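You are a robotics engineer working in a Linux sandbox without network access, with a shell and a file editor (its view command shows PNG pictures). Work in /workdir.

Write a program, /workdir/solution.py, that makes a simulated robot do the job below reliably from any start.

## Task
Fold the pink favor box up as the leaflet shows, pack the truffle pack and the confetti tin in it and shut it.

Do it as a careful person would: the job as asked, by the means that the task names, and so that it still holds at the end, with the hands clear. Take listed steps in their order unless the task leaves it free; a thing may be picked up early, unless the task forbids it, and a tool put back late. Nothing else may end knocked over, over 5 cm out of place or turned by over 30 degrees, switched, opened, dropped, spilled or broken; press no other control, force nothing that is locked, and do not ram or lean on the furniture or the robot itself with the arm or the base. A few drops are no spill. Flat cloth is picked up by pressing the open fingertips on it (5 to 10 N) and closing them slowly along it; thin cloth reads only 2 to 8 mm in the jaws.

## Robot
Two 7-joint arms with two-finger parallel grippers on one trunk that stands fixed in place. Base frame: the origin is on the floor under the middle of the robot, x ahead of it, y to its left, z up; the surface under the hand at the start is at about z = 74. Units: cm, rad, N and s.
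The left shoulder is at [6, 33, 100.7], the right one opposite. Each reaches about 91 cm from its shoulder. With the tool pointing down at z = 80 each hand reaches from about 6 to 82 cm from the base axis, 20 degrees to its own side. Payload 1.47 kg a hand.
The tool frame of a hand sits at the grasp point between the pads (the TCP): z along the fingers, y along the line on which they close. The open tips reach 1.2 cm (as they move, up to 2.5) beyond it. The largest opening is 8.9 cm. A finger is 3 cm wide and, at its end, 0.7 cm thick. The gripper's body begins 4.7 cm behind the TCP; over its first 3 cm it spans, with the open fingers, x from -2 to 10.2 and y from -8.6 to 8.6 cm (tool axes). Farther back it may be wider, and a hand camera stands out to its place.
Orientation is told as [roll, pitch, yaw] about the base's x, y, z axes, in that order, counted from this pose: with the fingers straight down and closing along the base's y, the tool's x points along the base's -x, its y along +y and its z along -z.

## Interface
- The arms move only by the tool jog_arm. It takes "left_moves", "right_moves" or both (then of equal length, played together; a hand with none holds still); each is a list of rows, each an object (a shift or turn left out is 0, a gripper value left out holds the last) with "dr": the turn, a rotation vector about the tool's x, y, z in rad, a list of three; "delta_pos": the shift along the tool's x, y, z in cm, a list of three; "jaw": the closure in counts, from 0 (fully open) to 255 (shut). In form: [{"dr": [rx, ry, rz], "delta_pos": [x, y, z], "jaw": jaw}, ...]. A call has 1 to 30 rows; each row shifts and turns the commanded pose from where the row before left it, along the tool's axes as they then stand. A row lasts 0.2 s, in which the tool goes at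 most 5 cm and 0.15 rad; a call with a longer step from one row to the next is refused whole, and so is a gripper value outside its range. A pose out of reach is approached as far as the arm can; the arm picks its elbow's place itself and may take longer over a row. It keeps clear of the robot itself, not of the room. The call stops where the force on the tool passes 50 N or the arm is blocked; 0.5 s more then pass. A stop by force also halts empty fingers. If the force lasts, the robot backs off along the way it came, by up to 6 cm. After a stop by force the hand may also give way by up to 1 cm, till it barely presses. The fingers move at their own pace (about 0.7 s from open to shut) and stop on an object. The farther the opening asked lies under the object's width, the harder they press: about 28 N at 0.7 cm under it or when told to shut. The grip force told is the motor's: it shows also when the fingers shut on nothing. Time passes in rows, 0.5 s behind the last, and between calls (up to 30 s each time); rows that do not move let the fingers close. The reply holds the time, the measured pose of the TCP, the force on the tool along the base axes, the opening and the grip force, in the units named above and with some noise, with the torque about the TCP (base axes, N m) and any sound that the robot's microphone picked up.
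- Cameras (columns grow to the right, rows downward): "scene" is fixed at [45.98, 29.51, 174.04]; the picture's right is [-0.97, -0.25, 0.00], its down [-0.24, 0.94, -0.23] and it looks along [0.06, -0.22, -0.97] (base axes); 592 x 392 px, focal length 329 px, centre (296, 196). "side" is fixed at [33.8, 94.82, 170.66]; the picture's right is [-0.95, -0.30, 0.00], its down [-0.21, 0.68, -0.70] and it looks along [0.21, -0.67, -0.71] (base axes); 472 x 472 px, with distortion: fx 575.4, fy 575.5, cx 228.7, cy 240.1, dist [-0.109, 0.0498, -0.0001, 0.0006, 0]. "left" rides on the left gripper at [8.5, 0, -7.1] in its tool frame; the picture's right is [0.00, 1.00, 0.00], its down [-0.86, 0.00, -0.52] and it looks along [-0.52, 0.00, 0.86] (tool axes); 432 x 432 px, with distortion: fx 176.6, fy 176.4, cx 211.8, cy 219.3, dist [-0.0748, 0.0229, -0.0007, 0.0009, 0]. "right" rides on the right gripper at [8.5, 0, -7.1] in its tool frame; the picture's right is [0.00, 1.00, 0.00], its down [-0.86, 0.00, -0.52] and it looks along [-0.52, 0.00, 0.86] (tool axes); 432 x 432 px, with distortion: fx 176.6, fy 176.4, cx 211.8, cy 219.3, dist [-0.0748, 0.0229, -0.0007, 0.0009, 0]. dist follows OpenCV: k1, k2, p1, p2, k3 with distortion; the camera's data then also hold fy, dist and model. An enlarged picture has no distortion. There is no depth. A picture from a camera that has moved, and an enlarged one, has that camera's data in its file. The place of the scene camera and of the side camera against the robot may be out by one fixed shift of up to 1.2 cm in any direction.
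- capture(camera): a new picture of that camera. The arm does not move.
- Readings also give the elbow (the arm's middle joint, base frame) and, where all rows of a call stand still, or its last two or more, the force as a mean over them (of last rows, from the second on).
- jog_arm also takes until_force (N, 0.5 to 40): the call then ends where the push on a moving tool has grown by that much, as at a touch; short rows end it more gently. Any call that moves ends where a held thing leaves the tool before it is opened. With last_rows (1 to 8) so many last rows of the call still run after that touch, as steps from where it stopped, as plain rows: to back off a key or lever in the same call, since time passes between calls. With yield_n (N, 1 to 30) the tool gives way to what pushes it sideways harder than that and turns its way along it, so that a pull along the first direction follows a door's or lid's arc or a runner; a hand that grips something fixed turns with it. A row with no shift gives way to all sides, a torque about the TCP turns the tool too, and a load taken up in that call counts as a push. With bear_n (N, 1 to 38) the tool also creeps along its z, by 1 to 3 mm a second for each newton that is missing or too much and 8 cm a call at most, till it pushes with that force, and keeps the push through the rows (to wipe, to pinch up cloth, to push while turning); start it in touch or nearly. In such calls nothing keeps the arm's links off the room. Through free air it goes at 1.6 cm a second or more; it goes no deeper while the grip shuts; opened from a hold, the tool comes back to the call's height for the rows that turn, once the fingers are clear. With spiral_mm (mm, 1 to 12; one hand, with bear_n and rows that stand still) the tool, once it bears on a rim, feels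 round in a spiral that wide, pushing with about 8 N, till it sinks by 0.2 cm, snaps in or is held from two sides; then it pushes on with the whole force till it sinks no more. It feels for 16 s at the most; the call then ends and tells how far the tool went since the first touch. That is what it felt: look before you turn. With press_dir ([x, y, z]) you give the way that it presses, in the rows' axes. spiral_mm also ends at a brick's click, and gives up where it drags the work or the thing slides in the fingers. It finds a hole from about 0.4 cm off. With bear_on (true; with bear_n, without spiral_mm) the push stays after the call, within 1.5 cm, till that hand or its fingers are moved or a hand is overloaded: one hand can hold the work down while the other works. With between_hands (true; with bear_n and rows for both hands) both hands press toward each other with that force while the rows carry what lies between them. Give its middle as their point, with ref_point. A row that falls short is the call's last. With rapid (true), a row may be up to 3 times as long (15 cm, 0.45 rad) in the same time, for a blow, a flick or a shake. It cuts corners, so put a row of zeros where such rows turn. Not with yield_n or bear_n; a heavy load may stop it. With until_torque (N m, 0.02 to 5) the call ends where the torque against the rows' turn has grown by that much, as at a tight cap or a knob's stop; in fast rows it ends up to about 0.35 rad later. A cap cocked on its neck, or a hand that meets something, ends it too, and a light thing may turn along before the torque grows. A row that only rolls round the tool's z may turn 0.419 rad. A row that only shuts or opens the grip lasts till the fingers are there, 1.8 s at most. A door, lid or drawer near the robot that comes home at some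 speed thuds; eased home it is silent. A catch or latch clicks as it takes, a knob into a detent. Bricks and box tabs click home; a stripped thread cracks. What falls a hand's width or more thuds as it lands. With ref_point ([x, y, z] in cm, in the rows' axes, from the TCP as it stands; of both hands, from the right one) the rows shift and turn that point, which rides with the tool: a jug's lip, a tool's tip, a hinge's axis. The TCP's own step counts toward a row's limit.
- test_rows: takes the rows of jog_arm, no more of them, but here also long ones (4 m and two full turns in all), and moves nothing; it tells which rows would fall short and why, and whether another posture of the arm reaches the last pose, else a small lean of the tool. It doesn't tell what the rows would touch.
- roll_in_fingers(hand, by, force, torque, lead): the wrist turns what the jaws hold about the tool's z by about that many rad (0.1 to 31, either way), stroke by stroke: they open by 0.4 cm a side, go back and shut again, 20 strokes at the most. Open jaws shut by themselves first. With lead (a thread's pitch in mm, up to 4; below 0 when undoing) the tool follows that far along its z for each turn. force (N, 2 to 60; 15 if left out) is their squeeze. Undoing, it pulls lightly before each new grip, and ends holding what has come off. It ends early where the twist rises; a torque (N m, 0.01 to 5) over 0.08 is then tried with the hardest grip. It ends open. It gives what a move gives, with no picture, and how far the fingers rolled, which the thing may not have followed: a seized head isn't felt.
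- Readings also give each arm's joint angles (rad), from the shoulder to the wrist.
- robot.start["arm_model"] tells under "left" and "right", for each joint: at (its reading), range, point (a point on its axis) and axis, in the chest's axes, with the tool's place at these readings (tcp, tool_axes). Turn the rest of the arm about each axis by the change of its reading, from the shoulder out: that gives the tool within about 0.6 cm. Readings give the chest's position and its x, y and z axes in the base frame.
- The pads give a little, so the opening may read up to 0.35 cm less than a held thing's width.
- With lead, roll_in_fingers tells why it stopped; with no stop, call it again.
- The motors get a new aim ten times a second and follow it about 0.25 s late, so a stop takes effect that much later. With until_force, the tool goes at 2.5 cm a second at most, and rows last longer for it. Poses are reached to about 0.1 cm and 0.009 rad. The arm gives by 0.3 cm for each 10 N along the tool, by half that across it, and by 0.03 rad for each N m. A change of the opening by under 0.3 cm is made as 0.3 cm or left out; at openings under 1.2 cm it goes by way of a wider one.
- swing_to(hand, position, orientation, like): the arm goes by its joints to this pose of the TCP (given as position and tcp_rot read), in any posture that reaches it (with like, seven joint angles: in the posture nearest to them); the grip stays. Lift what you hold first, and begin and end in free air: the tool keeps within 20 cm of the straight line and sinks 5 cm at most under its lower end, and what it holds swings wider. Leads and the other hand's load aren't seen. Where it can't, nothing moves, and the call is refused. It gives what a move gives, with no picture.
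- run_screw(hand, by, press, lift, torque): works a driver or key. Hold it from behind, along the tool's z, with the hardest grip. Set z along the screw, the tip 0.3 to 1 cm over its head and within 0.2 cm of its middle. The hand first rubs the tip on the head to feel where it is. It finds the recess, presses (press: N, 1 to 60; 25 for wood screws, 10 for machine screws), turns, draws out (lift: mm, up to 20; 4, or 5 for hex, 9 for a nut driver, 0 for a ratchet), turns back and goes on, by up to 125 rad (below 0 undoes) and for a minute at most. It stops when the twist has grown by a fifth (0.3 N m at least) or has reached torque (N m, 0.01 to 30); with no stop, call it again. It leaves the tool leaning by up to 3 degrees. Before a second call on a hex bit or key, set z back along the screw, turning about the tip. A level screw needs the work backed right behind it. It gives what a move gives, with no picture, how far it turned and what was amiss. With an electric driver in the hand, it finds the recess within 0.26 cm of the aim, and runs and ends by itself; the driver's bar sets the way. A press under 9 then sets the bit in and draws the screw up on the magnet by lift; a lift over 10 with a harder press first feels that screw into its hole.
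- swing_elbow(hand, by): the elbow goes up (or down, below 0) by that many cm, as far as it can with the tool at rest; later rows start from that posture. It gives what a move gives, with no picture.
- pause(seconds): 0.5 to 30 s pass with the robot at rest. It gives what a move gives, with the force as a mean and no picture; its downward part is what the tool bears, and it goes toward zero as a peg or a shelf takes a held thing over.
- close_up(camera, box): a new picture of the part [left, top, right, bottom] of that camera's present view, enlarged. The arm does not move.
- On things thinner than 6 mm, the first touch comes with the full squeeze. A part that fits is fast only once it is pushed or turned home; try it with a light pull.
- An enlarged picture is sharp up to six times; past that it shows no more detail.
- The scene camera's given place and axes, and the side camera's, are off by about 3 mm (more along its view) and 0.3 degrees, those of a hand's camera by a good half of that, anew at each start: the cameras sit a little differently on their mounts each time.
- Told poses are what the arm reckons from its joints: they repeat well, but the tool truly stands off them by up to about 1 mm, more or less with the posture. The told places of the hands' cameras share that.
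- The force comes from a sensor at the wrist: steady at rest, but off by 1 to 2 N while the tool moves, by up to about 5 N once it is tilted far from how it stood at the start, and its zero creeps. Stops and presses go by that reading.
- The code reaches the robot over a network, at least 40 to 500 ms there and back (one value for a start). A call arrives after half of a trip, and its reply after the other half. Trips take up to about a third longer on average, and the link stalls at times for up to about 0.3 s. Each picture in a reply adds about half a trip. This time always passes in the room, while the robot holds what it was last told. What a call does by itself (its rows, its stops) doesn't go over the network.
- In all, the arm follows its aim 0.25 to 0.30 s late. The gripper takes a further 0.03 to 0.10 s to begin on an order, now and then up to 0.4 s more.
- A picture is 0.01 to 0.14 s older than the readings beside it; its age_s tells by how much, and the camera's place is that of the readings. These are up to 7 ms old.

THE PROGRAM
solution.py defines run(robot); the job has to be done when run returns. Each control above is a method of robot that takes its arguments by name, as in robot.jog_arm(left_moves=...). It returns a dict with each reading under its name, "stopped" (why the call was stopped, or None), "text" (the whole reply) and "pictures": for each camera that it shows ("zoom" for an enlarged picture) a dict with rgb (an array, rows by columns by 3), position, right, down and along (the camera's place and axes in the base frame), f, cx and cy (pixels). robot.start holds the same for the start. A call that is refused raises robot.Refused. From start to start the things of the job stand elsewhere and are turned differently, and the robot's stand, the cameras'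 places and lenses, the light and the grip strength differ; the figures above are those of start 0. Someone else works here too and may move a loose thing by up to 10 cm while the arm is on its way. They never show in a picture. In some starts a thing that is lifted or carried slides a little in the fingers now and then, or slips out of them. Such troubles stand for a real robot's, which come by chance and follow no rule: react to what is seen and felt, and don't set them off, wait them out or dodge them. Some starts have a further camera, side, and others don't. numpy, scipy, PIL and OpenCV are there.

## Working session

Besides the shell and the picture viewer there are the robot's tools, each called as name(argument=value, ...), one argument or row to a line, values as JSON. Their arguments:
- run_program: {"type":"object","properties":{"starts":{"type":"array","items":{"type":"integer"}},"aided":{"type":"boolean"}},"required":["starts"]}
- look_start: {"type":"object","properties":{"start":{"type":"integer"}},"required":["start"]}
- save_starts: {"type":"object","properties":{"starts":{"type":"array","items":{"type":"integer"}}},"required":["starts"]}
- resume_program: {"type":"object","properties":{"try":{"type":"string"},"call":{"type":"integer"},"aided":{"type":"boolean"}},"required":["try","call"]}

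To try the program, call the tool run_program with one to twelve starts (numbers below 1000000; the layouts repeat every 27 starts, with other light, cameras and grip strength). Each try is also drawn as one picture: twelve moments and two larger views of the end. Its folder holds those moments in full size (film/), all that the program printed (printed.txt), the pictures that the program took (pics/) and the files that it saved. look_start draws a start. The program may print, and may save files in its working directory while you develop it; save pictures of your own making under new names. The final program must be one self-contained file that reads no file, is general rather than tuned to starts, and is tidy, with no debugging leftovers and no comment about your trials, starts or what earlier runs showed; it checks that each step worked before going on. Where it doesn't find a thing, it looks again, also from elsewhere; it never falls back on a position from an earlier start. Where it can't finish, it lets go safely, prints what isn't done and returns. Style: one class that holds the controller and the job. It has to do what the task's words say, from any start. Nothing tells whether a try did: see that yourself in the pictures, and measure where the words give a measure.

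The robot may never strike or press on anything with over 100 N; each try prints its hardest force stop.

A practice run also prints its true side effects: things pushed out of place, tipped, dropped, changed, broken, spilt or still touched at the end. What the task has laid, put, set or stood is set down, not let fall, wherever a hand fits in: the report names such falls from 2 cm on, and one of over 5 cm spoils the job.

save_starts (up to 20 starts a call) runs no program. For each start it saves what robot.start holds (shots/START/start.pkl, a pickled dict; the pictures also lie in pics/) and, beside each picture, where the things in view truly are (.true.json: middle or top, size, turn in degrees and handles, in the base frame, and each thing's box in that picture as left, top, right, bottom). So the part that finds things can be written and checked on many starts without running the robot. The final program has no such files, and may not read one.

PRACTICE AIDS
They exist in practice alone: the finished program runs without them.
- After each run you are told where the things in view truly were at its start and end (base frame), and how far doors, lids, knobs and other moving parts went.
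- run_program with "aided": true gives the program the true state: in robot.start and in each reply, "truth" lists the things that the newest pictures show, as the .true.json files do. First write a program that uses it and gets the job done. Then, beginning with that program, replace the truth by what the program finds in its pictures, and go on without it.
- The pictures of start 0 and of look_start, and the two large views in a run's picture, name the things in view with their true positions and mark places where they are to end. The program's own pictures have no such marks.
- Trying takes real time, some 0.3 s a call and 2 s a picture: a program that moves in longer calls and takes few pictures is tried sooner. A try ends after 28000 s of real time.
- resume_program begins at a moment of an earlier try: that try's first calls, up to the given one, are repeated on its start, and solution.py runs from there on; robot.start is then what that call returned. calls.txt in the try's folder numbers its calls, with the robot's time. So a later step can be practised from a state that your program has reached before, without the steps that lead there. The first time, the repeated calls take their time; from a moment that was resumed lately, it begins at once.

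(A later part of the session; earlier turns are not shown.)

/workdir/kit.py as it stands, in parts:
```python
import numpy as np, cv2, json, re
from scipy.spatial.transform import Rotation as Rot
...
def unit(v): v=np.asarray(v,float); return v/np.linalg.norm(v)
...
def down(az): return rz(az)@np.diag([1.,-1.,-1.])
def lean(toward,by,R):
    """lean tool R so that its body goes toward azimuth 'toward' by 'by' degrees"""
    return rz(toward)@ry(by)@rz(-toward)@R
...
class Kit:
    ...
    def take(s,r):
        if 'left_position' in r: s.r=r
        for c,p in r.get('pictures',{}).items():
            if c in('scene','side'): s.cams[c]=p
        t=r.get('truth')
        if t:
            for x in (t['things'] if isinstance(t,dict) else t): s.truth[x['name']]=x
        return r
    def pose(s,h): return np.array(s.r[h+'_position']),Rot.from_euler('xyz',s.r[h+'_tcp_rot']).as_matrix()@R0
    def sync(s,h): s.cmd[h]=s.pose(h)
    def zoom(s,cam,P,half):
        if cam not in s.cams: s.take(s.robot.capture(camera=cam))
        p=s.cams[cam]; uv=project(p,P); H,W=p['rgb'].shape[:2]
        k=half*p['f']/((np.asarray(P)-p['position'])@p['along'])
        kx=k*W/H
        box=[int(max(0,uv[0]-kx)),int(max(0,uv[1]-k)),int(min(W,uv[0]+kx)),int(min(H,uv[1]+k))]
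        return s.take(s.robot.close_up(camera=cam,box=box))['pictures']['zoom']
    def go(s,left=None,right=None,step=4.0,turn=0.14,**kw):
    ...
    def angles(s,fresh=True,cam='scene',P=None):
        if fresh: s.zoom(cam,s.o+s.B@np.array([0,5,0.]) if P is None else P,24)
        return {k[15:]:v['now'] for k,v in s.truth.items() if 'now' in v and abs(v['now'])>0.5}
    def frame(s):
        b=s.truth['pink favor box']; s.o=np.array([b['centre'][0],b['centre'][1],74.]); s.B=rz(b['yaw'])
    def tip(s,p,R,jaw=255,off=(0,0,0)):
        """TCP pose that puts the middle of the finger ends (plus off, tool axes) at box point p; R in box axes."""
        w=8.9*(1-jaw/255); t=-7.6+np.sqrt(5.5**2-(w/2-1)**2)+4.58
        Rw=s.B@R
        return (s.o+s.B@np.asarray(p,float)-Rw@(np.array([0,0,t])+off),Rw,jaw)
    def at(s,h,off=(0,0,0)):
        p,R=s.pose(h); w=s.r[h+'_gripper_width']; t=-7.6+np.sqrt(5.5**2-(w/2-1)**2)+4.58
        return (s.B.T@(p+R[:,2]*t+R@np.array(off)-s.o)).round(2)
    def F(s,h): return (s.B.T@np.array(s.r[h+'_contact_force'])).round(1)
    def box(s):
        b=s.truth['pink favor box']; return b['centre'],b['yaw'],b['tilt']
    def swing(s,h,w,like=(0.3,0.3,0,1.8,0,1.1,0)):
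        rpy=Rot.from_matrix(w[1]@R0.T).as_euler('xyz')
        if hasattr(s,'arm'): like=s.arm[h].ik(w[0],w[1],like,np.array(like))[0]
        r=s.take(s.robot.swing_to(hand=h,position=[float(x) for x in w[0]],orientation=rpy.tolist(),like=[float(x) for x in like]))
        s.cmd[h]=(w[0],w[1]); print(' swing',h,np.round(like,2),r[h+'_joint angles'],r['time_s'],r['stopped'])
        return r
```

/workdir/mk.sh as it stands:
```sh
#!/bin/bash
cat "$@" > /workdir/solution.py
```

```bash
cd /workdir; cat >> kit.py <<'E'
    def handzoom(s,h,P,half):
        p,R=s.pose(h); c=dict(position=p+R@np.array([8.5,0,-7.1]),right=R[:,1],down=R@unit([-0.857,0,-0.516]),along=R@unit([-0.516,0,0.857]),f=176.6,cx=211.8,cy=219.3,dist=[-0.0748,0.0229,0,0,0],rgb=np.zeros((432,432)))
        s.cams[h]=c; return s.zoom(h,P,half)
    def W(s,p): return s.o+s.B@np.asarray(p,float)
E
cat > e.py <<'E'
def run(robot):
    k=Kit(robot); k.frame()
    HL=down(90)
    H=lean(0,3,down(90))   # tool y = +X
    off=(0,4.45,0)
    T=lambda p:k.tip(p,H,0,off)
    k.swing('left',k.tip([0,22,20],HL,0)); k.swing('right',T([15.5,-3,15]))
    k.go(left=k.tip([0,22,0.5],HL,0),right=T([15.5,-3,0.6]))
    k.take(robot.jog_arm(left_moves=[{}]*4,bear_n=20,bear_on=True));print('L',k.at('left'),k.F('left'))
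    for z in (0.4,0.3,0.2,0.1,0,-0.1,-0.2):
        k.go(right=T([15.0,-3,z])); print(z,k.at('right',off),k.F('right'))
    k.handzoom('right',k.W([14.5,-3,0]),2.5)
    for x in np.arange(14.9,13.8,-0.1):
        k.go(right=T([x,-3,z])); print(round(x,2),k.at('right',off),k.F('right'),k.F('left'))
        if abs(x-14.4)<0.01 or abs(x-14.1)<0.01: k.handzoom('right',k.W([14.5,-3,0]),2.5)
    k.handzoom('right',k.W([14.5,-3,0]),2.5)
    print(k.angles(),k.box())
E
./mk.sh kit.py e.py
cat > sheet.py <<'E'
import sys,glob,numpy as np,cv2
from PIL import Image
# usage: sheet.py run|last  first last  [cols] [height]
d=sorted(glob.glob('/workdir/runs/*'))[-1] if sys.argv[1]=='last' else glob.glob(f'/workdir/runs/{sys.argv[1]}*')[0]
fs=[f for f in sorted(glob.glob(d+'/pics/*.png')) if '/000_' not in f]
print(len(fs))
sel=eval('fs['+sys.argv[2]+']') if ':' in sys.argv[2] else [fs[int(i)] for i in sys.argv[2].split(',')]
cols=int(sys.argv[3]) if len(sys.argv)>3 else 3; H=int(sys.argv[4]) if len(sys.argv)>4 else 400
ims=[]
for f in sel:
    im=np.array(Image.open(f).convert('RGB')); h,w=im.shape[:2]
    if w>h*1.2 and len(sys.argv)<=5: im=im[:,(w-int(h*1.15))//2:(w+int(h*1.15))//2]; h,w=im.shape[:2]
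    im=cv2.resize(im,(int(w*H/h),H),interpolation=cv2.INTER_AREA if H<h else cv2.INTER_CUBIC)
    im=(255*(im/255.)**0.85).astype(np.uint8)
    cv2.putText(im,str(fs.index(f)),(3,18),0,0.6,(255,255,0),2); ims.append(im)
W=max(i.shape[1] for i in ims); ims=[np.pad(i,((0,0),(0,W-i.shape[1]),(0,0))) for i in ims]
while len(ims)%cols: ims.append(ims[0]*0)
Image.fromarray(np.vstack([np.hstack(ims[i:i+cols]) for i in range(0,len(ims),cols)])).save('/workdir/tmp/a.png')
E
```

```text
(no output)
```

run_program(
  starts=[20],
  aided=true,
)

```text
start 20: the program ran to its end; ended at 34 s after 27 calls; force stops 0; side effects: favor lid is still touched; favor right side is still touched; picture: runs/011_start20/film.png
truly, at the start (base frame, cm): pink favor box middle [56.3, -4.6, 74.1], turned 0.0 degrees; truffle pack middle [54.7, -32.8, 74.9], turned 177.0 degrees; pink favor box inside top [56.3, -4.5, 74.3], turned 0.0 degrees; confetti tin middle [70.2, 27.6, 74.9], turned -93.0 degrees; pink favor box left front ear middle [44.8, -13.9, 74.1], turned to -0.0 degrees (shut 90.0, open 0.0); pink favor box inner wall middle [56.3, -20.5, 74.1], turned to -0.0 degrees (shut 90.0, open 0.0); pink favor box wall top middle [56.3, -17.4, 74.1], turned to -0.0 degrees (shut 90.0, open 0.0); pink favor box front wall middle [56.3, -14.2, 74.1], turned to -0.0 degrees (shut 90.0, open 0.0); pink favor box left side middle [44.8, -4.6, 74.1], turned to -0.0 degrees (shut 90.0, open 0.0); coupe glass middle [54.1, -41.7, 78.4], turned -90.0 degrees; pink favor box left back ear middle [44.8, 4.6, 74.1], turned to 0.0 degrees (shut 90.0, open 0.0); coupe glass middle [51.5, -51.5, 78.4], turned -90.0 degrees; pink favor box right front ear middle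 [67.8, -13.9, 74.1], turned to -0.0 degrees (shut 90.0, open 0.0); coupe glass middle [61.9, -48.1, 78.4], turned -90.0 degrees; coupe glass middle [69.3, -41.2, 78.4], turned -90.0 degrees; pink favor box back wall middle [56.3, 4.9, 74.1], turned to -0.0 degrees (shut 90.0, open 0.0)
truly, at the end (base frame, cm): pink favor box middle [56.3, -4.7, 74.2], turned 0.0 degrees; truffle pack middle [54.7, -32.8, 74.9], turned 177.0 degrees; pink favor box inside top [56.3, -4.5, 74.3], turned 0.0 degrees; confetti tin middle [70.2, 27.6, 74.9], turned -93.0 degrees; pink favor box right side middle [67.8, -4.8, 74.2], turned to -0.0 degrees (shut 90.0, open 0.0); pink favor box lid middle [56.4, 13.8, 74.1], turned to -0.0 degrees (shut 90.0, open 0.0); pink favor box lid flap middle [56.4, 22.4, 74.1], turned to 0.0 degrees (shut 90.0, open 0.0); pink favor box right front ear middle [67.7, -14.0, 74.2], turned to 0.0 degrees (shut 90.0, open 0.0); pink favor box right lid wing middle [66.7, 14.1, 74.1], turned to 0.0 degrees (shut 90.0, open 0.0); pink favor box left lid wing middle [46.1, 14.2, 74.1], turned to 0.0 degrees (shut 90.0, open 0.0); pink favor box front wall middle [56.2, -14.2, 74.2], turned to 0.0 degrees (shut 90.0, open 0.0); pink favor box right back ear middle [67.8, 4.5, 74.2], turned to -0.0 degrees (shut 90.0, open 0.0); pink favor box back wall middle [56.3, 4.8, 74.1], turned to -0.0 degrees (shut 90.0, open 0.0); pink favor box wall top middle [56.2, -17.4, 74.2], turned to -0.0 degrees (shut 90.0, open 0.0); pink favor box inner wall middle [56.2, -20.5, 74.2], turned to -0.0 degrees (shut 90.0, open 0.0); pink favor box left back ear middle [44.8, 4.6, 74.2], turned to -0.0 degrees (shut 90.0, open 0.0)
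truly, parts that move: pink favor box left front ear turns from 90 (shut) to 0 (open) degrees: -0 at the start, -0 to -0 on the way, -0 at the end; pink favor box inner wall turns from 90 (shut) to 0 (open) degrees: -0 at the start, -0 to -0 on the way, -0 at the end; pink favor box wall top turns from 90 (shut) to 0 (open) degrees: -0 at the start, -0 to -0 on the way, -0 at the end; pink favor box front wall turns from 90 (shut) to 0 (open) degrees: -0 at the start, -0 to -0 on the way, 0 at the end; pink favor box left side turns from 90 (shut) to 0 (open) degrees: -0 at the start, -0 to -0 on the way, -0 at the end; pink favor box left back ear turns from 90 (shut) to 0 (open) degrees: 0 at the start, 0 to 0 on the way, -0 at the end; pink favor box right front ear turns from 90 (shut) to 0 (open) degrees: -0 at the start, -0 to -0 on the way, 0 at the end; pink favor box back wall turns from 90 (shut) to 0 (open) degrees: -0 at the start, -0 to -0 on the way, -0 at the end
 swing left [ 0.3   0.2  -0.    1.84  0.    1.11  1.87] [0.295, 0.204, 0.01, 1.827, -0.009, 1.114, 1.878] 1.8 None
 swing right [ 0.38  0.82  0.02  1.01  0.01  1.36 -1.18] [0.368, 0.822, 0.031, 1.009, -0.003, 1.363, -1.18] 4.6 None
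L [ 0.11 21.96  0.12] [-7.5  2.8 20. ]
0.4 [14.97 -2.97  0.39] [ 0.5  0.  -0.1]
0.3 [14.95 -3.    0.34] [ 0.4  0.  -0.1]
0.2 [14.92 -3.02  0.16] [ 0.1 -0.4  0. ]
0.1 [14.94 -2.98  0.09] [ 0.  -0.2  0. ]
0 [ 1.50e+01 -3.02e+00  1.00e-02] [ 0.  -0.6  0. ]
-0.1 [15.07 -2.99 -0.  ] [-0.3 -0.4  2.7]
-0.2 [15.14 -2.96 -0.03] [ 0.1 -0.3  3.3]
14.9 [15.08 -2.99 -0.03] [0.4 0.6 3.6] [-7.2  2.7 19.8]
14.8 [ 1.50e+01 -2.99e+00 -1.00e-02] [1.  0.1 3.5] [-7.   2.7 19.7]
14.7 [ 1.498e+01 -2.990e+00 -1.000e-02] [1.7 0.4 3. ] [-7.   2.8 19.6]
14.6 [14.87 -3.01  0.  ] [ 1.8 -0.1  3.4] [-7.   2.8 19.7]
14.5 [14.73 -3.04  0.  ] [ 1.9 -0.1  3.1] [-6.9  2.8 19.5]
14.4 [14.59 -3.07  0.  ] [ 0.2 -1.2  3.7] [-6.7  2.6 19.1]
14.3 [14.59 -3.07  0.  ] [ 1.  -1.   3.2] [-6.8  2.7 19.5]
14.2 [ 1.446e+01 -3.060e+00  1.000e-02] [ 1.9 -0.2  3.1] [-6.8  2.6 19.5]
14.1 [14.36 -3.05 -0.02] [ 2.6 -0.8  2.8] [-6.8  2.8 19.6]
14.0 [ 1.433e+01 -3.090e+00 -1.000e-02] [4.  0.2 2.3] [-6.6  2.7 19.5]
13.9 [14.3  -3.14  0.  ] [ 4.7 -0.7  2.2] [-6.6  2.7 19.6]
{} ([56.3, -4.7, 74.2], 0.0, 0)
```

```bash
cd /workdir; python3 sheet.py last 0:4 4 400
```

```text
5
```

View /workdir/tmp/a.png

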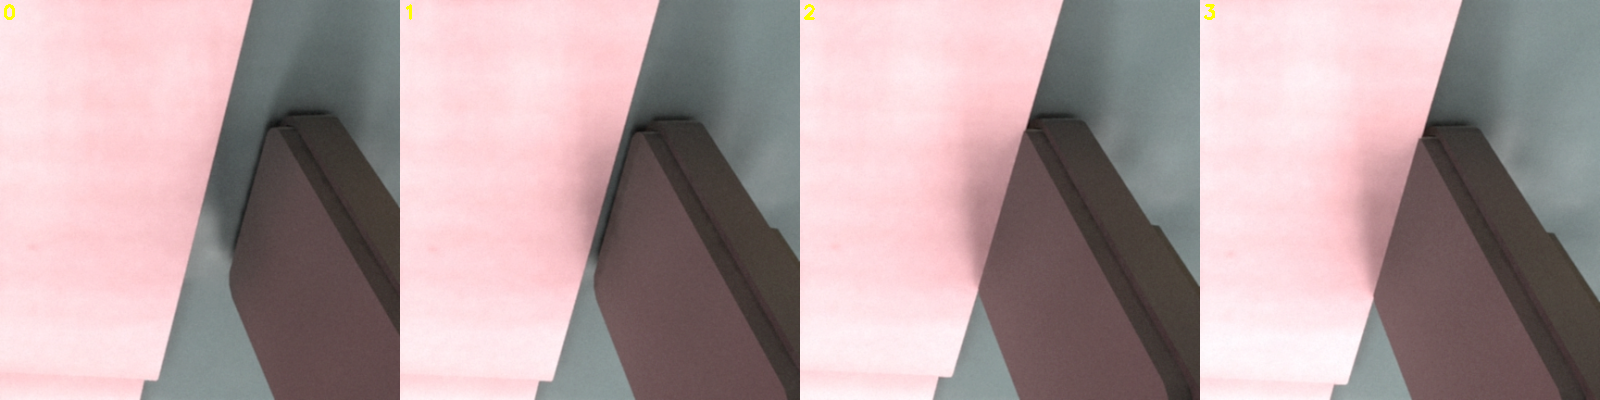

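```bash
cd /workdir; cat > e.py <<'E'
def run(robot):
    k=Kit(robot); k.frame()
    HL=down(90)
    H=lean(0,3,down(90))   # tool y = +X
    off=(0,4.45,0)
    T=lambda p:k.tip(p,H,0,off)
    k.swing('left',k.tip([0,22,20],HL,0)); k.swing('right',T([15.5,-1,15]))
    k.go(left=k.tip([0,22,0.5],HL,0),right=T([15.0,-1,0.6]))
    k.take(robot.jog_arm(left_moves=[{}]*4,bear_n=20,bear_on=True));print('L',k.at('left'),k.F('left'))
    k.go(right=[T([15,-1,-0.2]),T([13.9,-1,-0.2])],step=0.2); print(k.at('right',off),k.F('right'))
    for a in (0,3,6,10,15,20,30,45,60):
        t=np.radians(a); l=5.25
        k.go(right=T([8.65+l*np.cos(t),-1,l*np.sin(t)]),step=0.3)
        print(a,k.at('right',off),k.F('right'),k.F('left'),k.angles(cam='side'),k.box())
    for x in (10,8.8,7.5,6,4.5):
        z=4 if x>7 else 2.5 if x>5 else 1.8
        k.go(right=[T([10.5,-1,4]),T([x,-1,z])],step=0.5)
        print('push',x,k.at('right',off),k.F('right'),k.angles(cam='side'),k.box())
        k.go(right=[T([10.5,-1,4]),T([14.5,-1,4])],step=1)
        print('   free',k.angles(cam='side'))
        robot.pause(seconds=10)
        print('   free',k.angles(cam='side'))
E
./mk.sh kit.py e.py
```

```text
(no output)
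```

run_program(
  starts=[20],
  aided=true,
)

```text
start 20: the program ran to its end; ended at 127 s after 53 calls; force stops 0; side effects: favor lid is still touched; picture: runs/012_start20/film.png
truly, at the start (base frame, cm): pink favor box middle [56.3, -4.6, 74.1], turned 0.0 degrees; truffle pack middle [54.7, -32.8, 74.9], turned 177.0 degrees; pink favor box inside top [56.3, -4.5, 74.3], turned 0.0 degrees; confetti tin middle [70.2, 27.6, 74.9], turned -93.0 degrees; pink favor box left front ear middle [44.8, -13.9, 74.1], turned to -0.0 degrees (shut 90.0, open 0.0); pink favor box inner wall middle [56.3, -20.5, 74.1], turned to -0.0 degrees (shut 90.0, open 0.0); pink favor box wall top middle [56.3, -17.4, 74.1], turned to -0.0 degrees (shut 90.0, open 0.0); pink favor box front wall middle [56.3, -14.2, 74.1], turned to -0.0 degrees (shut 90.0, open 0.0); pink favor box left side middle [44.8, -4.6, 74.1], turned to -0.0 degrees (shut 90.0, open 0.0); coupe glass middle [54.1, -41.7, 78.4], turned -90.0 degrees; pink favor box left back ear middle [44.8, 4.6, 74.1], turned to 0.0 degrees (shut 90.0, open 0.0); coupe glass middle [51.5, -51.5, 78.4], turned -90.0 degrees; pink favor box right front ear middle [67.8, -13.9, 74.1], turned to -0.0 degrees (shut 90.0, open 0.0); coupe glass middle [61.9, -48.1, 78.4], turned -90.0 degrees; coupe glass middle [69.3, -41.2, 78.4], turned -90.0 degrees; pink favor box back wall middle [56.3, 4.9, 74.1], turned to -0.0 degrees (shut 90.0, open 0.0)
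truly, at the end (base frame, cm): pink favor box middle [55.8, -4.9, 74.2], turned -1.0 degrees; truffle pack middle [54.7, -32.8, 74.9], turned 177.0 degrees; pink favor box inside top [55.8, -4.7, 74.3], turned -1.0 degrees; confetti tin middle [70.2, 27.6, 74.9], turned -93.0 degrees; pink favor box lid middle [56.3, 13.7, 74.1], turned to -0.0 degrees (shut 90.0, open 0.0); pink favor box lid flap middle [56.6, 22.2, 74.1], turned to 0.1 degrees (shut 90.0, open 0.0); pink favor box right side middle [67.4, -5.2, 74.2], turned to 1.2 degrees (shut 90.0, open 0.0); pink favor box right front ear middle [67.1, -14.4, 74.2], turned to -0.1 degrees (shut 90.0, open 0.0); pink favor box right lid wing middle [66.6, 13.7, 74.1], turned to 0.0 degrees (shut 90.0, open 0.0); pink favor box left lid wing middle [46.0, 14.2, 74.2], turned to 0.1 degrees (shut 90.0, open 0.0); pink favor box right back ear middle [67.6, 4.1, 74.2], turned to 0.1 degrees (shut 90.0, open 0.0); pink favor box back wall middle [56.1, 4.7, 74.1], turned to -0.0 degrees (shut 90.0, open 0.0); pink favor box front wall middle [55.6, -14.4, 74.2], turned to -0.0 degrees (shut 90.0, open 0.0); pink favor box wall top middle [55.5, -17.6, 74.2], turned to 0.0 degrees (shut 90.0, open 0.0); pink favor box left back ear middle [44.6, 4.7, 74.2], turned to 0.0 degrees (shut 90.0, open 0.0); pink favor box inner wall middle [55.4, -20.7, 74.2], turned to 0.0 degrees (shut 90.0, open 0.0)
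truly, parts that move: pink favor box left front ear turns from 90 (shut) to 0 (open) degrees: -0 at the start, -0 to 0.1 on the way, 0.1 at the end; pink favor box inner wall turns from 90 (shut) to 0 (open) degrees: -0 at the start, -0 to -0 on the way, 0 at the end; pink favor box wall top turns from 90 (shut) to 0 (open) degrees: -0 at the start, -0 to -0 on the way, 0 at the end; pink favor box front wall turns from 90 (shut) to 0 (open) degrees: -0 at the start, -0 to -0 on the way, -0 at the end; pink favor box left side turns from 90 (shut) to 0 (open) degrees: -0 at the start, -0 to -0 on the way, 0 at the end; pink favor box left back ear turns from 90 (shut) to 0 (open) degrees: 0 at the start, 0 to 0 on the way, 0 at the end; pink favor box right front ear turns from 90 (shut) to 0 (open) degrees: -0 at the start, -0.1 to -0 on the way, -0.1 at the end; pink favor box back wall turns from 90 (shut) to 0 (open) degrees: -0 at the start, -0 to -0 on the way, -0 at the end
 swing left [ 0.3   0.2  -0.    1.84  0.    1.11  1.87] [0.276, 0.199, 0.03, 1.834, -0.012, 1.107, 1.883] 1.8 None
 swing right [ 0.4   0.87  0.02  0.93  0.01  1.39 -1.16] [0.394, 0.876, 0.033, 0.915, -0.002, 1.401, -1.152] 4.7 None
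L [ 0.15 21.95  0.12] [-6.7  2.3 19.1]
[ 1.42e+01 -1.19e+00 -1.00e-02] [ 5.7 -1.   1.6]
0 [ 1.412e+01 -1.250e+00  1.000e-02] [ 5.3 -1.4 -0.1] [-6.   1.8 19.4] {} ([56.1, -4.7, 74.2], -1.0, 0)
3 [14.08 -1.28  0.22] [ 5.4 -1.7 -0.5] [-6.   1.8 19.4] {'right side': 2.2} ([56.1, -4.7, 74.2], -1.0, 0)
6 [14.04 -1.3   0.52] [ 5.1 -1.6 -0.4] [-6.   1.6 19.3] {'right side': 4.6} ([56.1, -4.8, 74.2], -1.0, 0)
10 [14.02 -1.33  0.84] [ 5.4 -1.5 -0.6] [-5.8  1.6 19.2] {'lid': 1.3, 'right side': 5.7} ([56.0, -4.8, 74.4], -1.0, 1)
15 [13.96 -1.33  1.31] [ 5.8 -1.8 -1.2] [-5.6  1.5 19.1] {'lid': 3.0, 'right side': 6.8} ([56.0, -4.8, 74.8], -1.0, 3)
20 [13.82 -1.38  1.68] [ 6.4 -2.3 -0.6] [-5.4  1.3 18.8] {'lid': 3.5, 'right side': 9.6} ([55.9, -4.8, 74.9], -1.0, 4)
30 [13.13 -1.01  2.63] [-0.1 -0.3  0. ] [-6.1  1.7 20.6] {'right side': 1.3} ([55.7, -4.8, 74.2], -2.0, 0)
45 [12.35 -0.95  3.72] [ 0.1 -0.4 -0.2] [-7.   1.9 21.3] {'right side': 1.3} ([55.8, -4.8, 74.2], -2.0, 0)
60 [11.16 -0.97  4.59] [ 0.3 -0.3  0. ] [-6.7  2.  21. ] {'right side': 1.3} ([55.8, -4.8, 74.2], -2.0, 0)
push 10 [ 9.96 -1.    4.02] [ 0.  -0.3  0. ] {'right side': 1.3} ([55.8, -4.8, 74.2], -2.0, 0)
   free {'right side': 1.3}
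   free {'right side': 1.3}
push 8.8 [ 8.78 -0.95  4.04] [0.2 0.  0.2] {'right side': 1.3} ([55.8, -4.9, 74.2], -2.0, 0)
   free {'right side': 1.3}
   free {'right side': 1.3}
push 7.5 [ 7.37 -1.    3.93] [-0.1 -0.4  0.1] {'right side': 1.2} ([55.8, -4.9, 74.2], -2.0, 0)
   free {'right side': 1.2}
   free {'right side': 1.2}
push 6 [ 5.96 -1.01  2.39] [ 0.  -0.6  0.1] {'right side': 1.2} ([55.8, -4.9, 74.2], -2.0, 0)
   free {'right side': 1.2}
   free {'right side': 1.2}
push 4.5 [ 4.46 -0.96  1.69] [-0.1 -0.3  0.1] {'right side': 1.2} ([55.8, -4.9, 74.2], -2.0, 0)
   free {'right side': 1.2}
   free {'right side': 1.2}
```

```bash
cd /workdir; cat $(ls -d runs/* | tail -1)/printed.txt | head -12
```

```text
 swing left [ 0.3   0.2  -0.    1.84  0.    1.11  1.87] [0.276, 0.199, 0.03, 1.834, -0.012, 1.107, 1.883] 1.8 None
 swing right [ 0.4   0.87  0.02  0.93  0.01  1.39 -1.16] [0.394, 0.876, 0.033, 0.915, -0.002, 1.401, -1.152] 4.7 None
L [ 0.15 21.95  0.12] [-6.7  2.3 19.1]
[ 1.42e+01 -1.19e+00 -1.00e-02] [ 5.7 -1.   1.6]
0 [ 1.412e+01 -1.250e+00  1.000e-02] [ 5.3 -1.4 -0.1] [-6.   1.8 19.4] {} ([56.1, -4.7, 74.2], -1.0, 0)
3 [14.08 -1.28  0.22] [ 5.4 -1.7 -0.5] [-6.   1.8 19.4] {'right side': 2.2} ([56.1, -4.7, 74.2], -1.0, 0)
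6 [14.04 -1.3   0.52] [ 5.1 -1.6 -0.4] [-6.   1.6 19.3] {'right side': 4.6} ([56.1, -4.8, 74.2], -1.0, 0)
10 [14.02 -1.33  0.84] [ 5.4 -1.5 -0.6] [-5.8  1.6 19.2] {'lid': 1.3, 'right side': 5.7} ([56.0, -4.8, 74.4], -1.0, 1)
15 [13.96 -1.33  1.31] [ 5.8 -1.8 -1.2] [-5.6  1.5 19.1] {'lid': 3.0, 'right side': 6.8} ([56.0, -4.8, 74.8], -1.0, 3)
20 [13.82 -1.38  1.68] [ 6.4 -2.3 -0.6] [-5.4  1.3 18.8] {'lid': 3.5, 'right side': 9.6} ([55.9, -4.8, 74.9], -1.0, 4)
30 [13.13 -1.01  2.63] [-0.1 -0.3  0. ] [-6.1  1.7 20.6] {'right side': 1.3} ([55.7, -4.8, 74.2], -2.0, 0)
45 [12.35 -0.95  3.72] [ 0.1 -0.4 -0.2] [-7.   1.9 21.3] {'right side': 1.3} ([55.8, -4.8, 74.2], -2.0, 0)
```

```bash
cd /workdir
sed -i 's/^import numpy as np, cv2, json, re/import numpy as np, cv2, json, re\nnp.set_printoptions(suppress=True,precision=2)/' kit.py
cat > e.py <<'E'
def run(robot):
    k=Kit(robot); k.frame()
    HL=lean(90,50,down(-90))
    H=lean(0,3,down(-90))   # tool y = -X
    off=(0,-4.45,0)
    T=lambda p:k.tip(p,H,0,off)
    k.swing('left',k.tip([1,5,15],HL,255)); k.swing('right',T([15.5,-3,25]))
    k.go(left=k.tip([1,5,1.5],HL,255),right=T([15.0,-3,10]))
    k.go(right=T([15.0,-3,0.6]))
    k.take(robot.jog_arm(left_moves=[{}]*4,bear_n=20,bear_on=True,press_dir=(HL.T@[0,0,-1]).tolist()));print('L',k.at('left'),k.F('left'))
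    k.go(right=[T([15,-3,-0.2]),T([13.9,-3,-0.2])],step=0.2); print(k.at('right',off),k.F('right'))
    for a in (0,6,15,30,45,60):
        t=np.radians(a); l=5.25
        k.go(right=T([8.65+l*np.cos(t),-3,l*np.sin(t)]),step=0.3)
        print(a,k.at('right',off),k.F('right'),k.F('left'),k.angles(cam='side'),k.box())
    for x in (10,8.8,7.5,6,4.5):
        z=4 if x>7 else 2.5 if x>5 else 1.8
        k.go(right=[T([10.5,-3,4]),T([x,-3,z])],step=0.5)
        print('push',x,k.at('right',off),k.F('right'),k.angles(cam='side'),k.box())
        k.go(right=[T([10.5,-3,4]),T([14.5,-3,4])],step=1)
        print('   free',k.angles(cam='side'))
        robot.pause(seconds=10)
        print('   free',k.angles(cam='side'))
E
./mk.sh kit.py e.py
```

```text
(no output)
```

run_program(
  starts=[20],
  aided=true,
)

```text
start 20: the program ran to its end; ended at 133 s after 48 calls; force stops 0; side effects: favor is still touched; picture: runs/013_start20/film.png
truly, at the start (base frame, cm): pink favor box middle [56.3, -4.6, 74.1], turned 0.0 degrees; truffle pack middle [54.7, -32.8, 74.9], turned 177.0 degrees; pink favor box inside top [56.3, -4.5, 74.3], turned 0.0 degrees; confetti tin middle [70.2, 27.6, 74.9], turned -93.0 degrees; pink favor box left front ear middle [44.8, -13.9, 74.1], turned to -0.0 degrees (shut 90.0, open 0.0); pink favor box inner wall middle [56.3, -20.5, 74.1], turned to -0.0 degrees (shut 90.0, open 0.0); pink favor box wall top middle [56.3, -17.4, 74.1], turned to -0.0 degrees (shut 90.0, open 0.0); pink favor box front wall middle [56.3, -14.2, 74.1], turned to -0.0 degrees (shut 90.0, open 0.0); pink favor box left side middle [44.8, -4.6, 74.1], turned to -0.0 degrees (shut 90.0, open 0.0); coupe glass middle [54.1, -41.7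, 78.4], turned -90.0 degrees; pink favor box left back ear middle [44.8, 4.6, 74.1], turned to 0.0 degrees (shut 90.0, open 0.0); coupe glass middle [51.5, -51.5, 78.4], turned -90.0 degrees; pink favor box right front ear middle [67.8, -13.9, 74.1], turned to -0.0 degrees (shut 90.0, open 0.0); coupe glass middle [61.9, -48.1, 78.4], turned -90.0 degrees; coupe glass middle [69.3, -41.2, 78.4], turned -90.0 degrees; pink favor box back wall middle [56.3, 4.9, 74.1], turned to -0.0 degrees (shut 90.0, open 0.0)
truly, at the end (base frame, cm): pink favor box middle [56.5, -5.0, 74.1], turned -2.0 degrees; truffle pack middle [54.7, -32.8, 74.9], turned 177.0 degrees; pink favor box inside top [56.5, -4.8, 74.3], turned -2.0 degrees; confetti tin middle [70.2, 27.6, 74.9], turned -93.0 degrees; pink favor box back wall middle [56.8, 4.6, 74.1], turned to 0.0 degrees (shut 90.0, open 0.0); pink favor box right side middle [68.0, -5.3, 74.9], turned to 15.1 degrees (shut 90.0, open 0.0); pink favor box right front ear middle [67.7, -14.6, 74.9], turned to -0.0 degrees (shut 90.0, open 0.0); pink favor box right back ear middle [68.2, 4.0, 74.9], turned to 0.0 degrees (shut 90.0, open 0.0); pink favor box lid middle [57.1, 13.6, 74.2], turned to -0.0 degrees (shut 90.0, open 0.0); pink favor box left back ear middle [45.3, 4.6, 74.2], turned to 0.0 degrees (shut 90.0, open 0.0); pink favor box front wall middle [56.3, -14.5, 74.2], turned to -0.0 degrees (shut 90.0, open 0.0); pink favor box left side middle [45.0, -4.6, 74.2], turned to 0.0 degrees (shut 90.0, open 0.0); pink favor box wall top middle [56.2, -17.7, 74.2], turned to 0.0 degrees (shut 90.0, open 0.0); pink favor box right lid wing middle [67.4, 13.6, 74.2], turned to 0.0 degrees (shut 90.0, open 0.0); pink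 favor box left lid wing middle [46.8, 14.2, 74.2], turned to 0.0 degrees (shut 90.0, open 0.0); pink favor box inner wall middle [56.1, -20.8, 74.2], turned to 0.0 degrees (shut 90.0, open 0.0)
truly, parts that move: pink favor box left front ear turns from 90 (shut) to 0 (open) degrees: -0 at the start, -0 to -0 on the way, -0 at the end; pink favor box inner wall turns from 90 (shut) to 0 (open) degrees: -0 at the start, -0 to -0 on the way, 0 at the end; pink favor box wall top turns from 90 (shut) to 0 (open) degrees: -0 at the start, -0 to -0 on the way, 0 at the end; pink favor box front wall turns from 90 (shut) to 0 (open) degrees: -0 at the start, -0 to -0 on the way, -0 at the end; pink favor box left side turns from 90 (shut) to 0 (open) degrees: -0 at the start, -0 to -0 on the way, 0 at the end; pink favor box left back ear turns from 90 (shut) to 0 (open) degrees: 0 at the start, 0 to 0 on the way, 0 at the end; pink favor box right front ear turns from 90 (shut) to 0 (open) degrees: -0 at the start, -0 to -0 on the way, -0 at the end; pink favor box back wall turns from 90 (shut) to 0 (open) degrees: -0 at the start, -0 to -0 on the way, 0 at the end
 swing left [ 0.23  0.39  0.08  1.91  1.12  0.91 -2.03] [0.225, 0.386, 0.094, 1.911, 1.114, 0.904, -2.019] 6.0 None
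 swing right [0.38 1.05 0.01 0.31 0.01 1.83 1.96] [0.401, 1.047, -0.096, 0.318, 0.103, 1.826, 1.951] 12.0 None
L [1.2  4.95 1.37] [-8.4  3.9 21. ]
[14.34 -3.37  0.08] [ 9.6 -2.   0.1]
0 [14.32 -3.39  0.23] [ 9.2 -1.4  0.1] [-7.8  2.3 20.8] {'right side': 2.2} ([56.3, -4.9, 74.1], -1.0, 0)
6 [14.19 -3.43  0.78] [ 8.6 -1.9 -0.4] [-8.   2.2 20.9] {'right side': 7.6} ([56.3, -4.9, 74.1], -1.0, 0)
15 [14.04 -3.48  1.47] [ 8.5 -1.9 -1.2] [-8.   2.2 20.9] {'right side': 14.7} ([56.3, -4.9, 74.1], -1.0, 0)
30 [13.42 -3.5   2.8 ] [ 6.2 -3.   0.7] [-7.6  1.9 20.4] {'right side': 29.7} ([56.3, -4.9, 74.1], -1.0, 0)
45 [12.48 -3.26  3.84] [ 0.3 -0.3  0.1] [-7.6  2.  20.6] {'right side': 15.1} ([56.3, -4.9, 74.1], -1.0, 0)
60 [11.2  -3.05  4.56] [ 0.2 -0.4  0. ] [-6.3  1.2 20. ] {'right side': 15.1} ([56.3, -4.9, 74.1], -2.0, 0)
push 10 [ 9.93 -3.11  3.97] [ 0.  -0.1 -0.2] {'right side': 15.1} ([56.3, -4.9, 74.1], -2.0, 0)
   free {'right side': 15.1}
   free {'right side': 15.1}
push 8.8 [ 8.69 -3.07  3.99] [ 0.3 -0.4  0.3] {'right side': 15.1} ([56.4, -4.9, 74.1], -2.0, 0)
   free {'right side': 15.1}
   free {'right side': 15.1}
push 7.5 [ 7.37 -3.04  3.9 ] [-0.1  0.1  0.3] {'right side': 15.1} ([56.5, -5.0, 74.1], -2.0, 0)
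   free {'right side': 15.1}
   free {'right side': 15.1}
push 6 [ 5.94 -3.09  2.35] [-0.1 -0.4  0.3] {'right side': 15.1} ([56.5, -5.0, 74.1], -2.0, 0)
   free {'right side': 15.1}
   free {'right side': 15.1}
push 4.5 [ 4.46 -3.11  1.73] [-0.4 -0.1  0.4] {'right side': 15.1} ([56.5, -5.0, 74.1], -2.0, 0)
   free {'right side': 15.1}
   free {'right side': 15.1}
```

```bash
cd /workdir; cat > e.py <<'E'
def run(robot):
    k=Kit(robot); k.frame()
    HL=lean(90,50,down(-90))
    off=(0,4.45,0)
    T=lambda p,l=3:k.tip(p,lean(180,l,down(-90)),0,off)
    k.swing('left',k.tip([0,5,15],HL,255)); k.swing('right',T([-15.5,-3,25]))
    k.go(left=k.tip([0,5,1.5],HL,255),right=T([-15.0,-3,10]))
    k.go(right=T([-15.0,-3,0.6]))
    k.go(left=k.tip([0,5,0.2],HL,255),until_force=3,step=0.2)
    k.take(robot.jog_arm(left_moves=[{}]*4,bear_n=20,bear_on=True,press_dir=(HL.T@[0,0,-1]).tolist()));print('L',k.at('left'),k.F('left'))
    k.go(right=[T([-15,-3,-0.2]),T([-14.1,-3,-0.2])],step=0.2); print(k.at('right',off),k.F('right'))
    w=[]
    for a,l,ln in ((0,5.4,3),(5,5.4,5),(10,5.35,12),(15,5.3,20),(20,5.2,28),(25,5.0,35),(30,4.7,35),(40,4.4,35)):
        t=np.radians(a); w.append(T([-8.65-l*np.cos(t),-3,l*np.sin(t)],ln))
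    k.go(right=w,step=0.5)
    print(k.at('right',off),k.F('right'),k.F('left'),k.angles(cam='side'),k.box())
    for x in (11.5,10,8.8,7.5,6,4.5):
        z=3.5 if x>7 else 2.5 if x>5 else 1.8
        k.go(right=[T([-12,-3,3],20),T([-x,-3,z],10)],step=0.5)
        print('push',x,k.at('right',off),k.F('right'),k.angles(cam='side'),k.box())
        k.go(right=[T([-12,-3,2],20),T([-14,-3,1],20)],step=1)
        print('   free',k.angles(cam='side'))
        robot.pause(seconds=10)
        print('   free',k.angles(cam='side'))
E
./mk.sh kit.py e.py
```

```text
(no output)
```

run_program(
  starts=[20],
  aided=true,
)

```text
start 20: the program ran to its end; ended at 144 s after 45 calls; force stops 0; side effects: favor is still touched; picture: runs/014_start20/film.png
truly, at the start (base frame, cm): pink favor box middle [56.3, -4.6, 74.1], turned 0.0 degrees; truffle pack middle [54.7, -32.8, 74.9], turned 177.0 degrees; pink favor box inside top [56.3, -4.5, 74.3], turned 0.0 degrees; confetti tin middle [70.2, 27.6, 74.9], turned -93.0 degrees; pink favor box left front ear middle [44.8, -13.9, 74.1], turned to -0.0 degrees (shut 90.0, open 0.0); pink favor box inner wall middle [56.3, -20.5, 74.1], turned to -0.0 degrees (shut 90.0, open 0.0); pink favor box wall top middle [56.3, -17.4, 74.1], turned to -0.0 degrees (shut 90.0, open 0.0); pink favor box front wall middle [56.3, -14.2, 74.1], turned to -0.0 degrees (shut 90.0, open 0.0); pink favor box left side middle [44.8, -4.6, 74.1], turned to -0.0 degrees (shut 90.0, open 0.0); coupe glass middle [54.1, -41.7, 78.4], turned -90.0 degrees; pink favor box left back ear middle [44.8, 4.6, 74.1], turned to 0.0 degrees (shut 90.0, open 0.0); coupe glass middle [51.5, -51.5, 78.4], turned -90.0 degrees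; pink favor box right front ear middle [67.8, -13.9, 74.1], turned to -0.0 degrees (shut 90.0, open 0.0); coupe glass middle [61.9, -48.1, 78.4], turned -90.0 degrees; coupe glass middle [69.3, -41.2, 78.4], turned -90.0 degrees; pink favor box back wall middle [56.3, 4.9, 74.1], turned to -0.0 degrees (shut 90.0, open 0.0)
truly, at the end (base frame, cm): pink favor box middle [56.8, -5.0, 74.1], turned 0.0 degrees; truffle pack middle [54.7, -32.8, 74.9], turned 177.0 degrees; pink favor box inside top [56.8, -4.8, 74.3], turned 0.0 degrees; confetti tin middle [70.2, 27.6, 74.9], turned -93.0 degrees; pink favor box back wall middle [56.9, 4.5, 74.1], turned to 0.0 degrees (shut 90.0, open 0.0); pink favor box left side middle [45.3, -4.9, 74.2], turned to 1.0 degrees (shut 90.0, open 0.0); pink favor box left front ear middle [45.3, -14.2, 74.2], turned to -0.0 degrees (shut 90.0, open 0.0); pink favor box lid middle [56.9, 13.5, 74.1], turned to -0.0 degrees (shut 90.0, open 0.0); pink favor box left back ear middle [45.4, 4.3, 74.2], turned to 0.0 degrees (shut 90.0, open 0.0); pink favor box right back ear middle [68.4, 4.2, 74.2], turned to 0.0 degrees (shut 90.0, open 0.0); pink favor box front wall middle [56.8, -14.5, 74.2], turned to -0.0 degrees (shut 90.0, open 0.0); pink favor box right side middle [68.3, -5.0, 74.2], turned to 0.0 degrees (shut 90.0, open 0.0); pink favor box wall top middle [56.7, -17.7, 74.1], turned to 0.0 degrees (shut 90.0, open 0.0); pink favor box left lid wing middle [46.6, 13.9, 74.2], turned to 0.0 degrees (shut 90.0, open 0.0); pink favor box right lid wing middle [67.2, 13.8, 74.2], turned to 0.0 degrees (shut 90.0, open 0.0); pink favor box inner wall middle [56.7, -20.8, 74.1], turned to 0.0 degrees (shut 90.0, open 0.0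)
truly, parts that move: pink favor box left front ear turns from 90 (shut) to 0 (open) degrees: -0 at the start, -0 to -0 on the way, -0 at the end; pink favor box inner wall turns from 90 (shut) to 0 (open) degrees: -0 at the start, -0 to -0 on the way, 0 at the end; pink favor box wall top turns from 90 (shut) to 0 (open) degrees: -0 at the start, -0 to -0 on the way, 0 at the end; pink favor box front wall turns from 90 (shut) to 0 (open) degrees: -0 at the start, -0 to -0 on the way, -0 at the end; pink favor box left side turns from 90 (shut) to 0 (open) degrees: -0 at the start, -0 to 1 on the way, 1 at the end; pink favor box left back ear turns from 90 (shut) to 0 (open) degrees: 0 at the start, 0 to 0 on the way, 0 at the end; pink favor box right front ear turns from 90 (shut) to 0 (open) degrees: -0 at the start, -0 to -0 on the way, -0 at the end; pink favor box back wall turns from 90 (shut) to 0 (open) degrees: -0 at the start, -0 to -0 on the way, 0 at the end
 swing left [ 0.24  0.36  0.08  1.95  1.14  0.9  -2.04] [0.22, 0.36, 0.106, 1.95, 1.127, 0.892, -2.033] 6.0 None
 swing right [ 0.51 -0.07  0.07  2.01 -0.03  1.15  2.17] [0.579, -0.066, 0.012, 2.018, -0.037, 1.147, 2.173] 12.2 None
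L [0.14 4.94 1.35] [-8.8  4.  20.9]
[-14.21  -2.95  -0.04] [-3.4 -0.5  4.9]
[-11.96  -3.     2.93] [-0.2 -0.3 -0.2] [-5.5  1.8 18.5] {'left side': 1.0} ([56.6, -4.9, 74.1], 0.0, 0)
push 11.5 [-11.46  -2.99   3.52] [-0.4  0.   0.4] {'left side': 1.0} ([56.6, -4.9, 74.1], 0.0, 0)
   free {'left side': 1.0}
   free {'left side': 1.0}
push 10 [-9.97 -3.    3.42] [-0.1 -0.1  0. ] {'left side': 1.0} ([56.7, -4.9, 74.1], 0.0, 0)
   free {'left side': 1.0}
   free {'left side': 1.0}
push 8.8 [-8.69 -2.93  3.44] [-0.3 -0.4  0.4] {'left side': 1.0} ([56.8, -5.0, 74.1], 0.0, 0)
   free {'left side': 1.0}
   free {'left side': 1.0}
push 7.5 [-7.41 -3.01  3.4 ] [ 0.1  0.  -0.2] {'left side': 1.0} ([56.8, -5.0, 74.1], 0.0, 0)
   free {'left side': 1.0}
   free {'left side': 1.0}
push 6 [-5.83 -3.04  2.48] [-0.1 -0.3  0.1] {'left side': 1.0} ([56.8, -5.0, 74.1], 0.0, 0)
   free {'left side': 1.0}
   free {'left side': 1.0}
push 4.5 [-4.33 -2.96  1.8 ] [0.  0.1 0.1] {'left side': 1.0} ([56.8, -5.0, 74.1], 0.0, 0)
   free {'left side': 1.0}
   free {'left side': 1.0}
```

```bash
cd /workdir; cat > e.py <<'E'
def run(robot):
    k=Kit(robot); k.frame()
    HL=lean(90,50,down(-90))
    off=(0,4.45,0)
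    T=lambda p,l=2:k.tip(p,lean(180,l,down(-90)),0,off)
    k.swing('left',k.tip([0,5,15],HL,255)); k.swing('right',T([-15.5,-3,25]))
    k.go(left=k.tip([0,5,2],HL,255),right=T([-15.0,-3,10]))
    k.go(right=T([-15.0,-3,0.6]))
    k.go(left=k.tip([0,5,0.2],HL,255),until_force=3,step=0.2)
    k.take(robot.jog_arm(left_moves=[{}]*4,bear_n=15,bear_on=True,press_dir=(HL.T@[0,0,-1]).tolist()));print('L',k.at('left'),k.F('left'))
    k.go(right=[T([-15,-3,-0.15]),T([-14.2,-3,-0.15])],step=0.2); print(k.at('right',off),k.F('right'))
    k.go(right=T([-14.2,-3,-0.1]),bear_n=7,press_dir=[0,-1,0]); print(k.at('right',off),k.F('right'),k.r['time_s'])
    w=[]
    for a in (0,4,8,13,18,24,30):
        t=np.radians(a); l=5.55; w.append(T([-8.65-l*np.cos(t),-3,l*np.sin(t)]))
    k.go(right=w,step=1,bear_n=7,press_dir=[0,-1,0])
    print(k.at('right',off),k.F('right'),k.F('left'),k.angles(cam='side'),k.box(),k.r['time_s'])
    k.sync('right')
    k.go(right=[T([-15.5,-3,2.7]),T([-15.5,-3,0.2])]); print(k.angles(cam='side'))
    k.go(right=T([-14.1,-3,0.2]),step=0.3);print(k.at('right',off),k.F('right'),k.angles(cam='side'))
    k.go(right=[T([-13.7,-3,1.2],10),T([-13,-3,2],20),T([-12,-3,2.5],20)],step=0.5);print(k.at('right',off),k.F('right'),k.angles(cam='side'))
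    for x in (11.5,10,8.8,7.5,6,4.5):
        z=3.5 if x>7 else 2.5 if x>5 else 1.8
        k.go(right=[T([-12,-3,3],20),T([-x,-3,z],10)],step=0.5)
        print('push',x,k.at('right',off),k.F('right'),k.angles(cam='side'),k.box())
        k.go(right=[T([-12,-3,2],20),T([-14,-3,1],20)],step=1)
        print('   free',k.angles(cam='side'))
        if x in(8.8,4.5):
            robot.pause(seconds=10)
            print('   free',k.angles(cam='side'))
E
./mk.sh kit.py e.py
```

```text
(no output)
```

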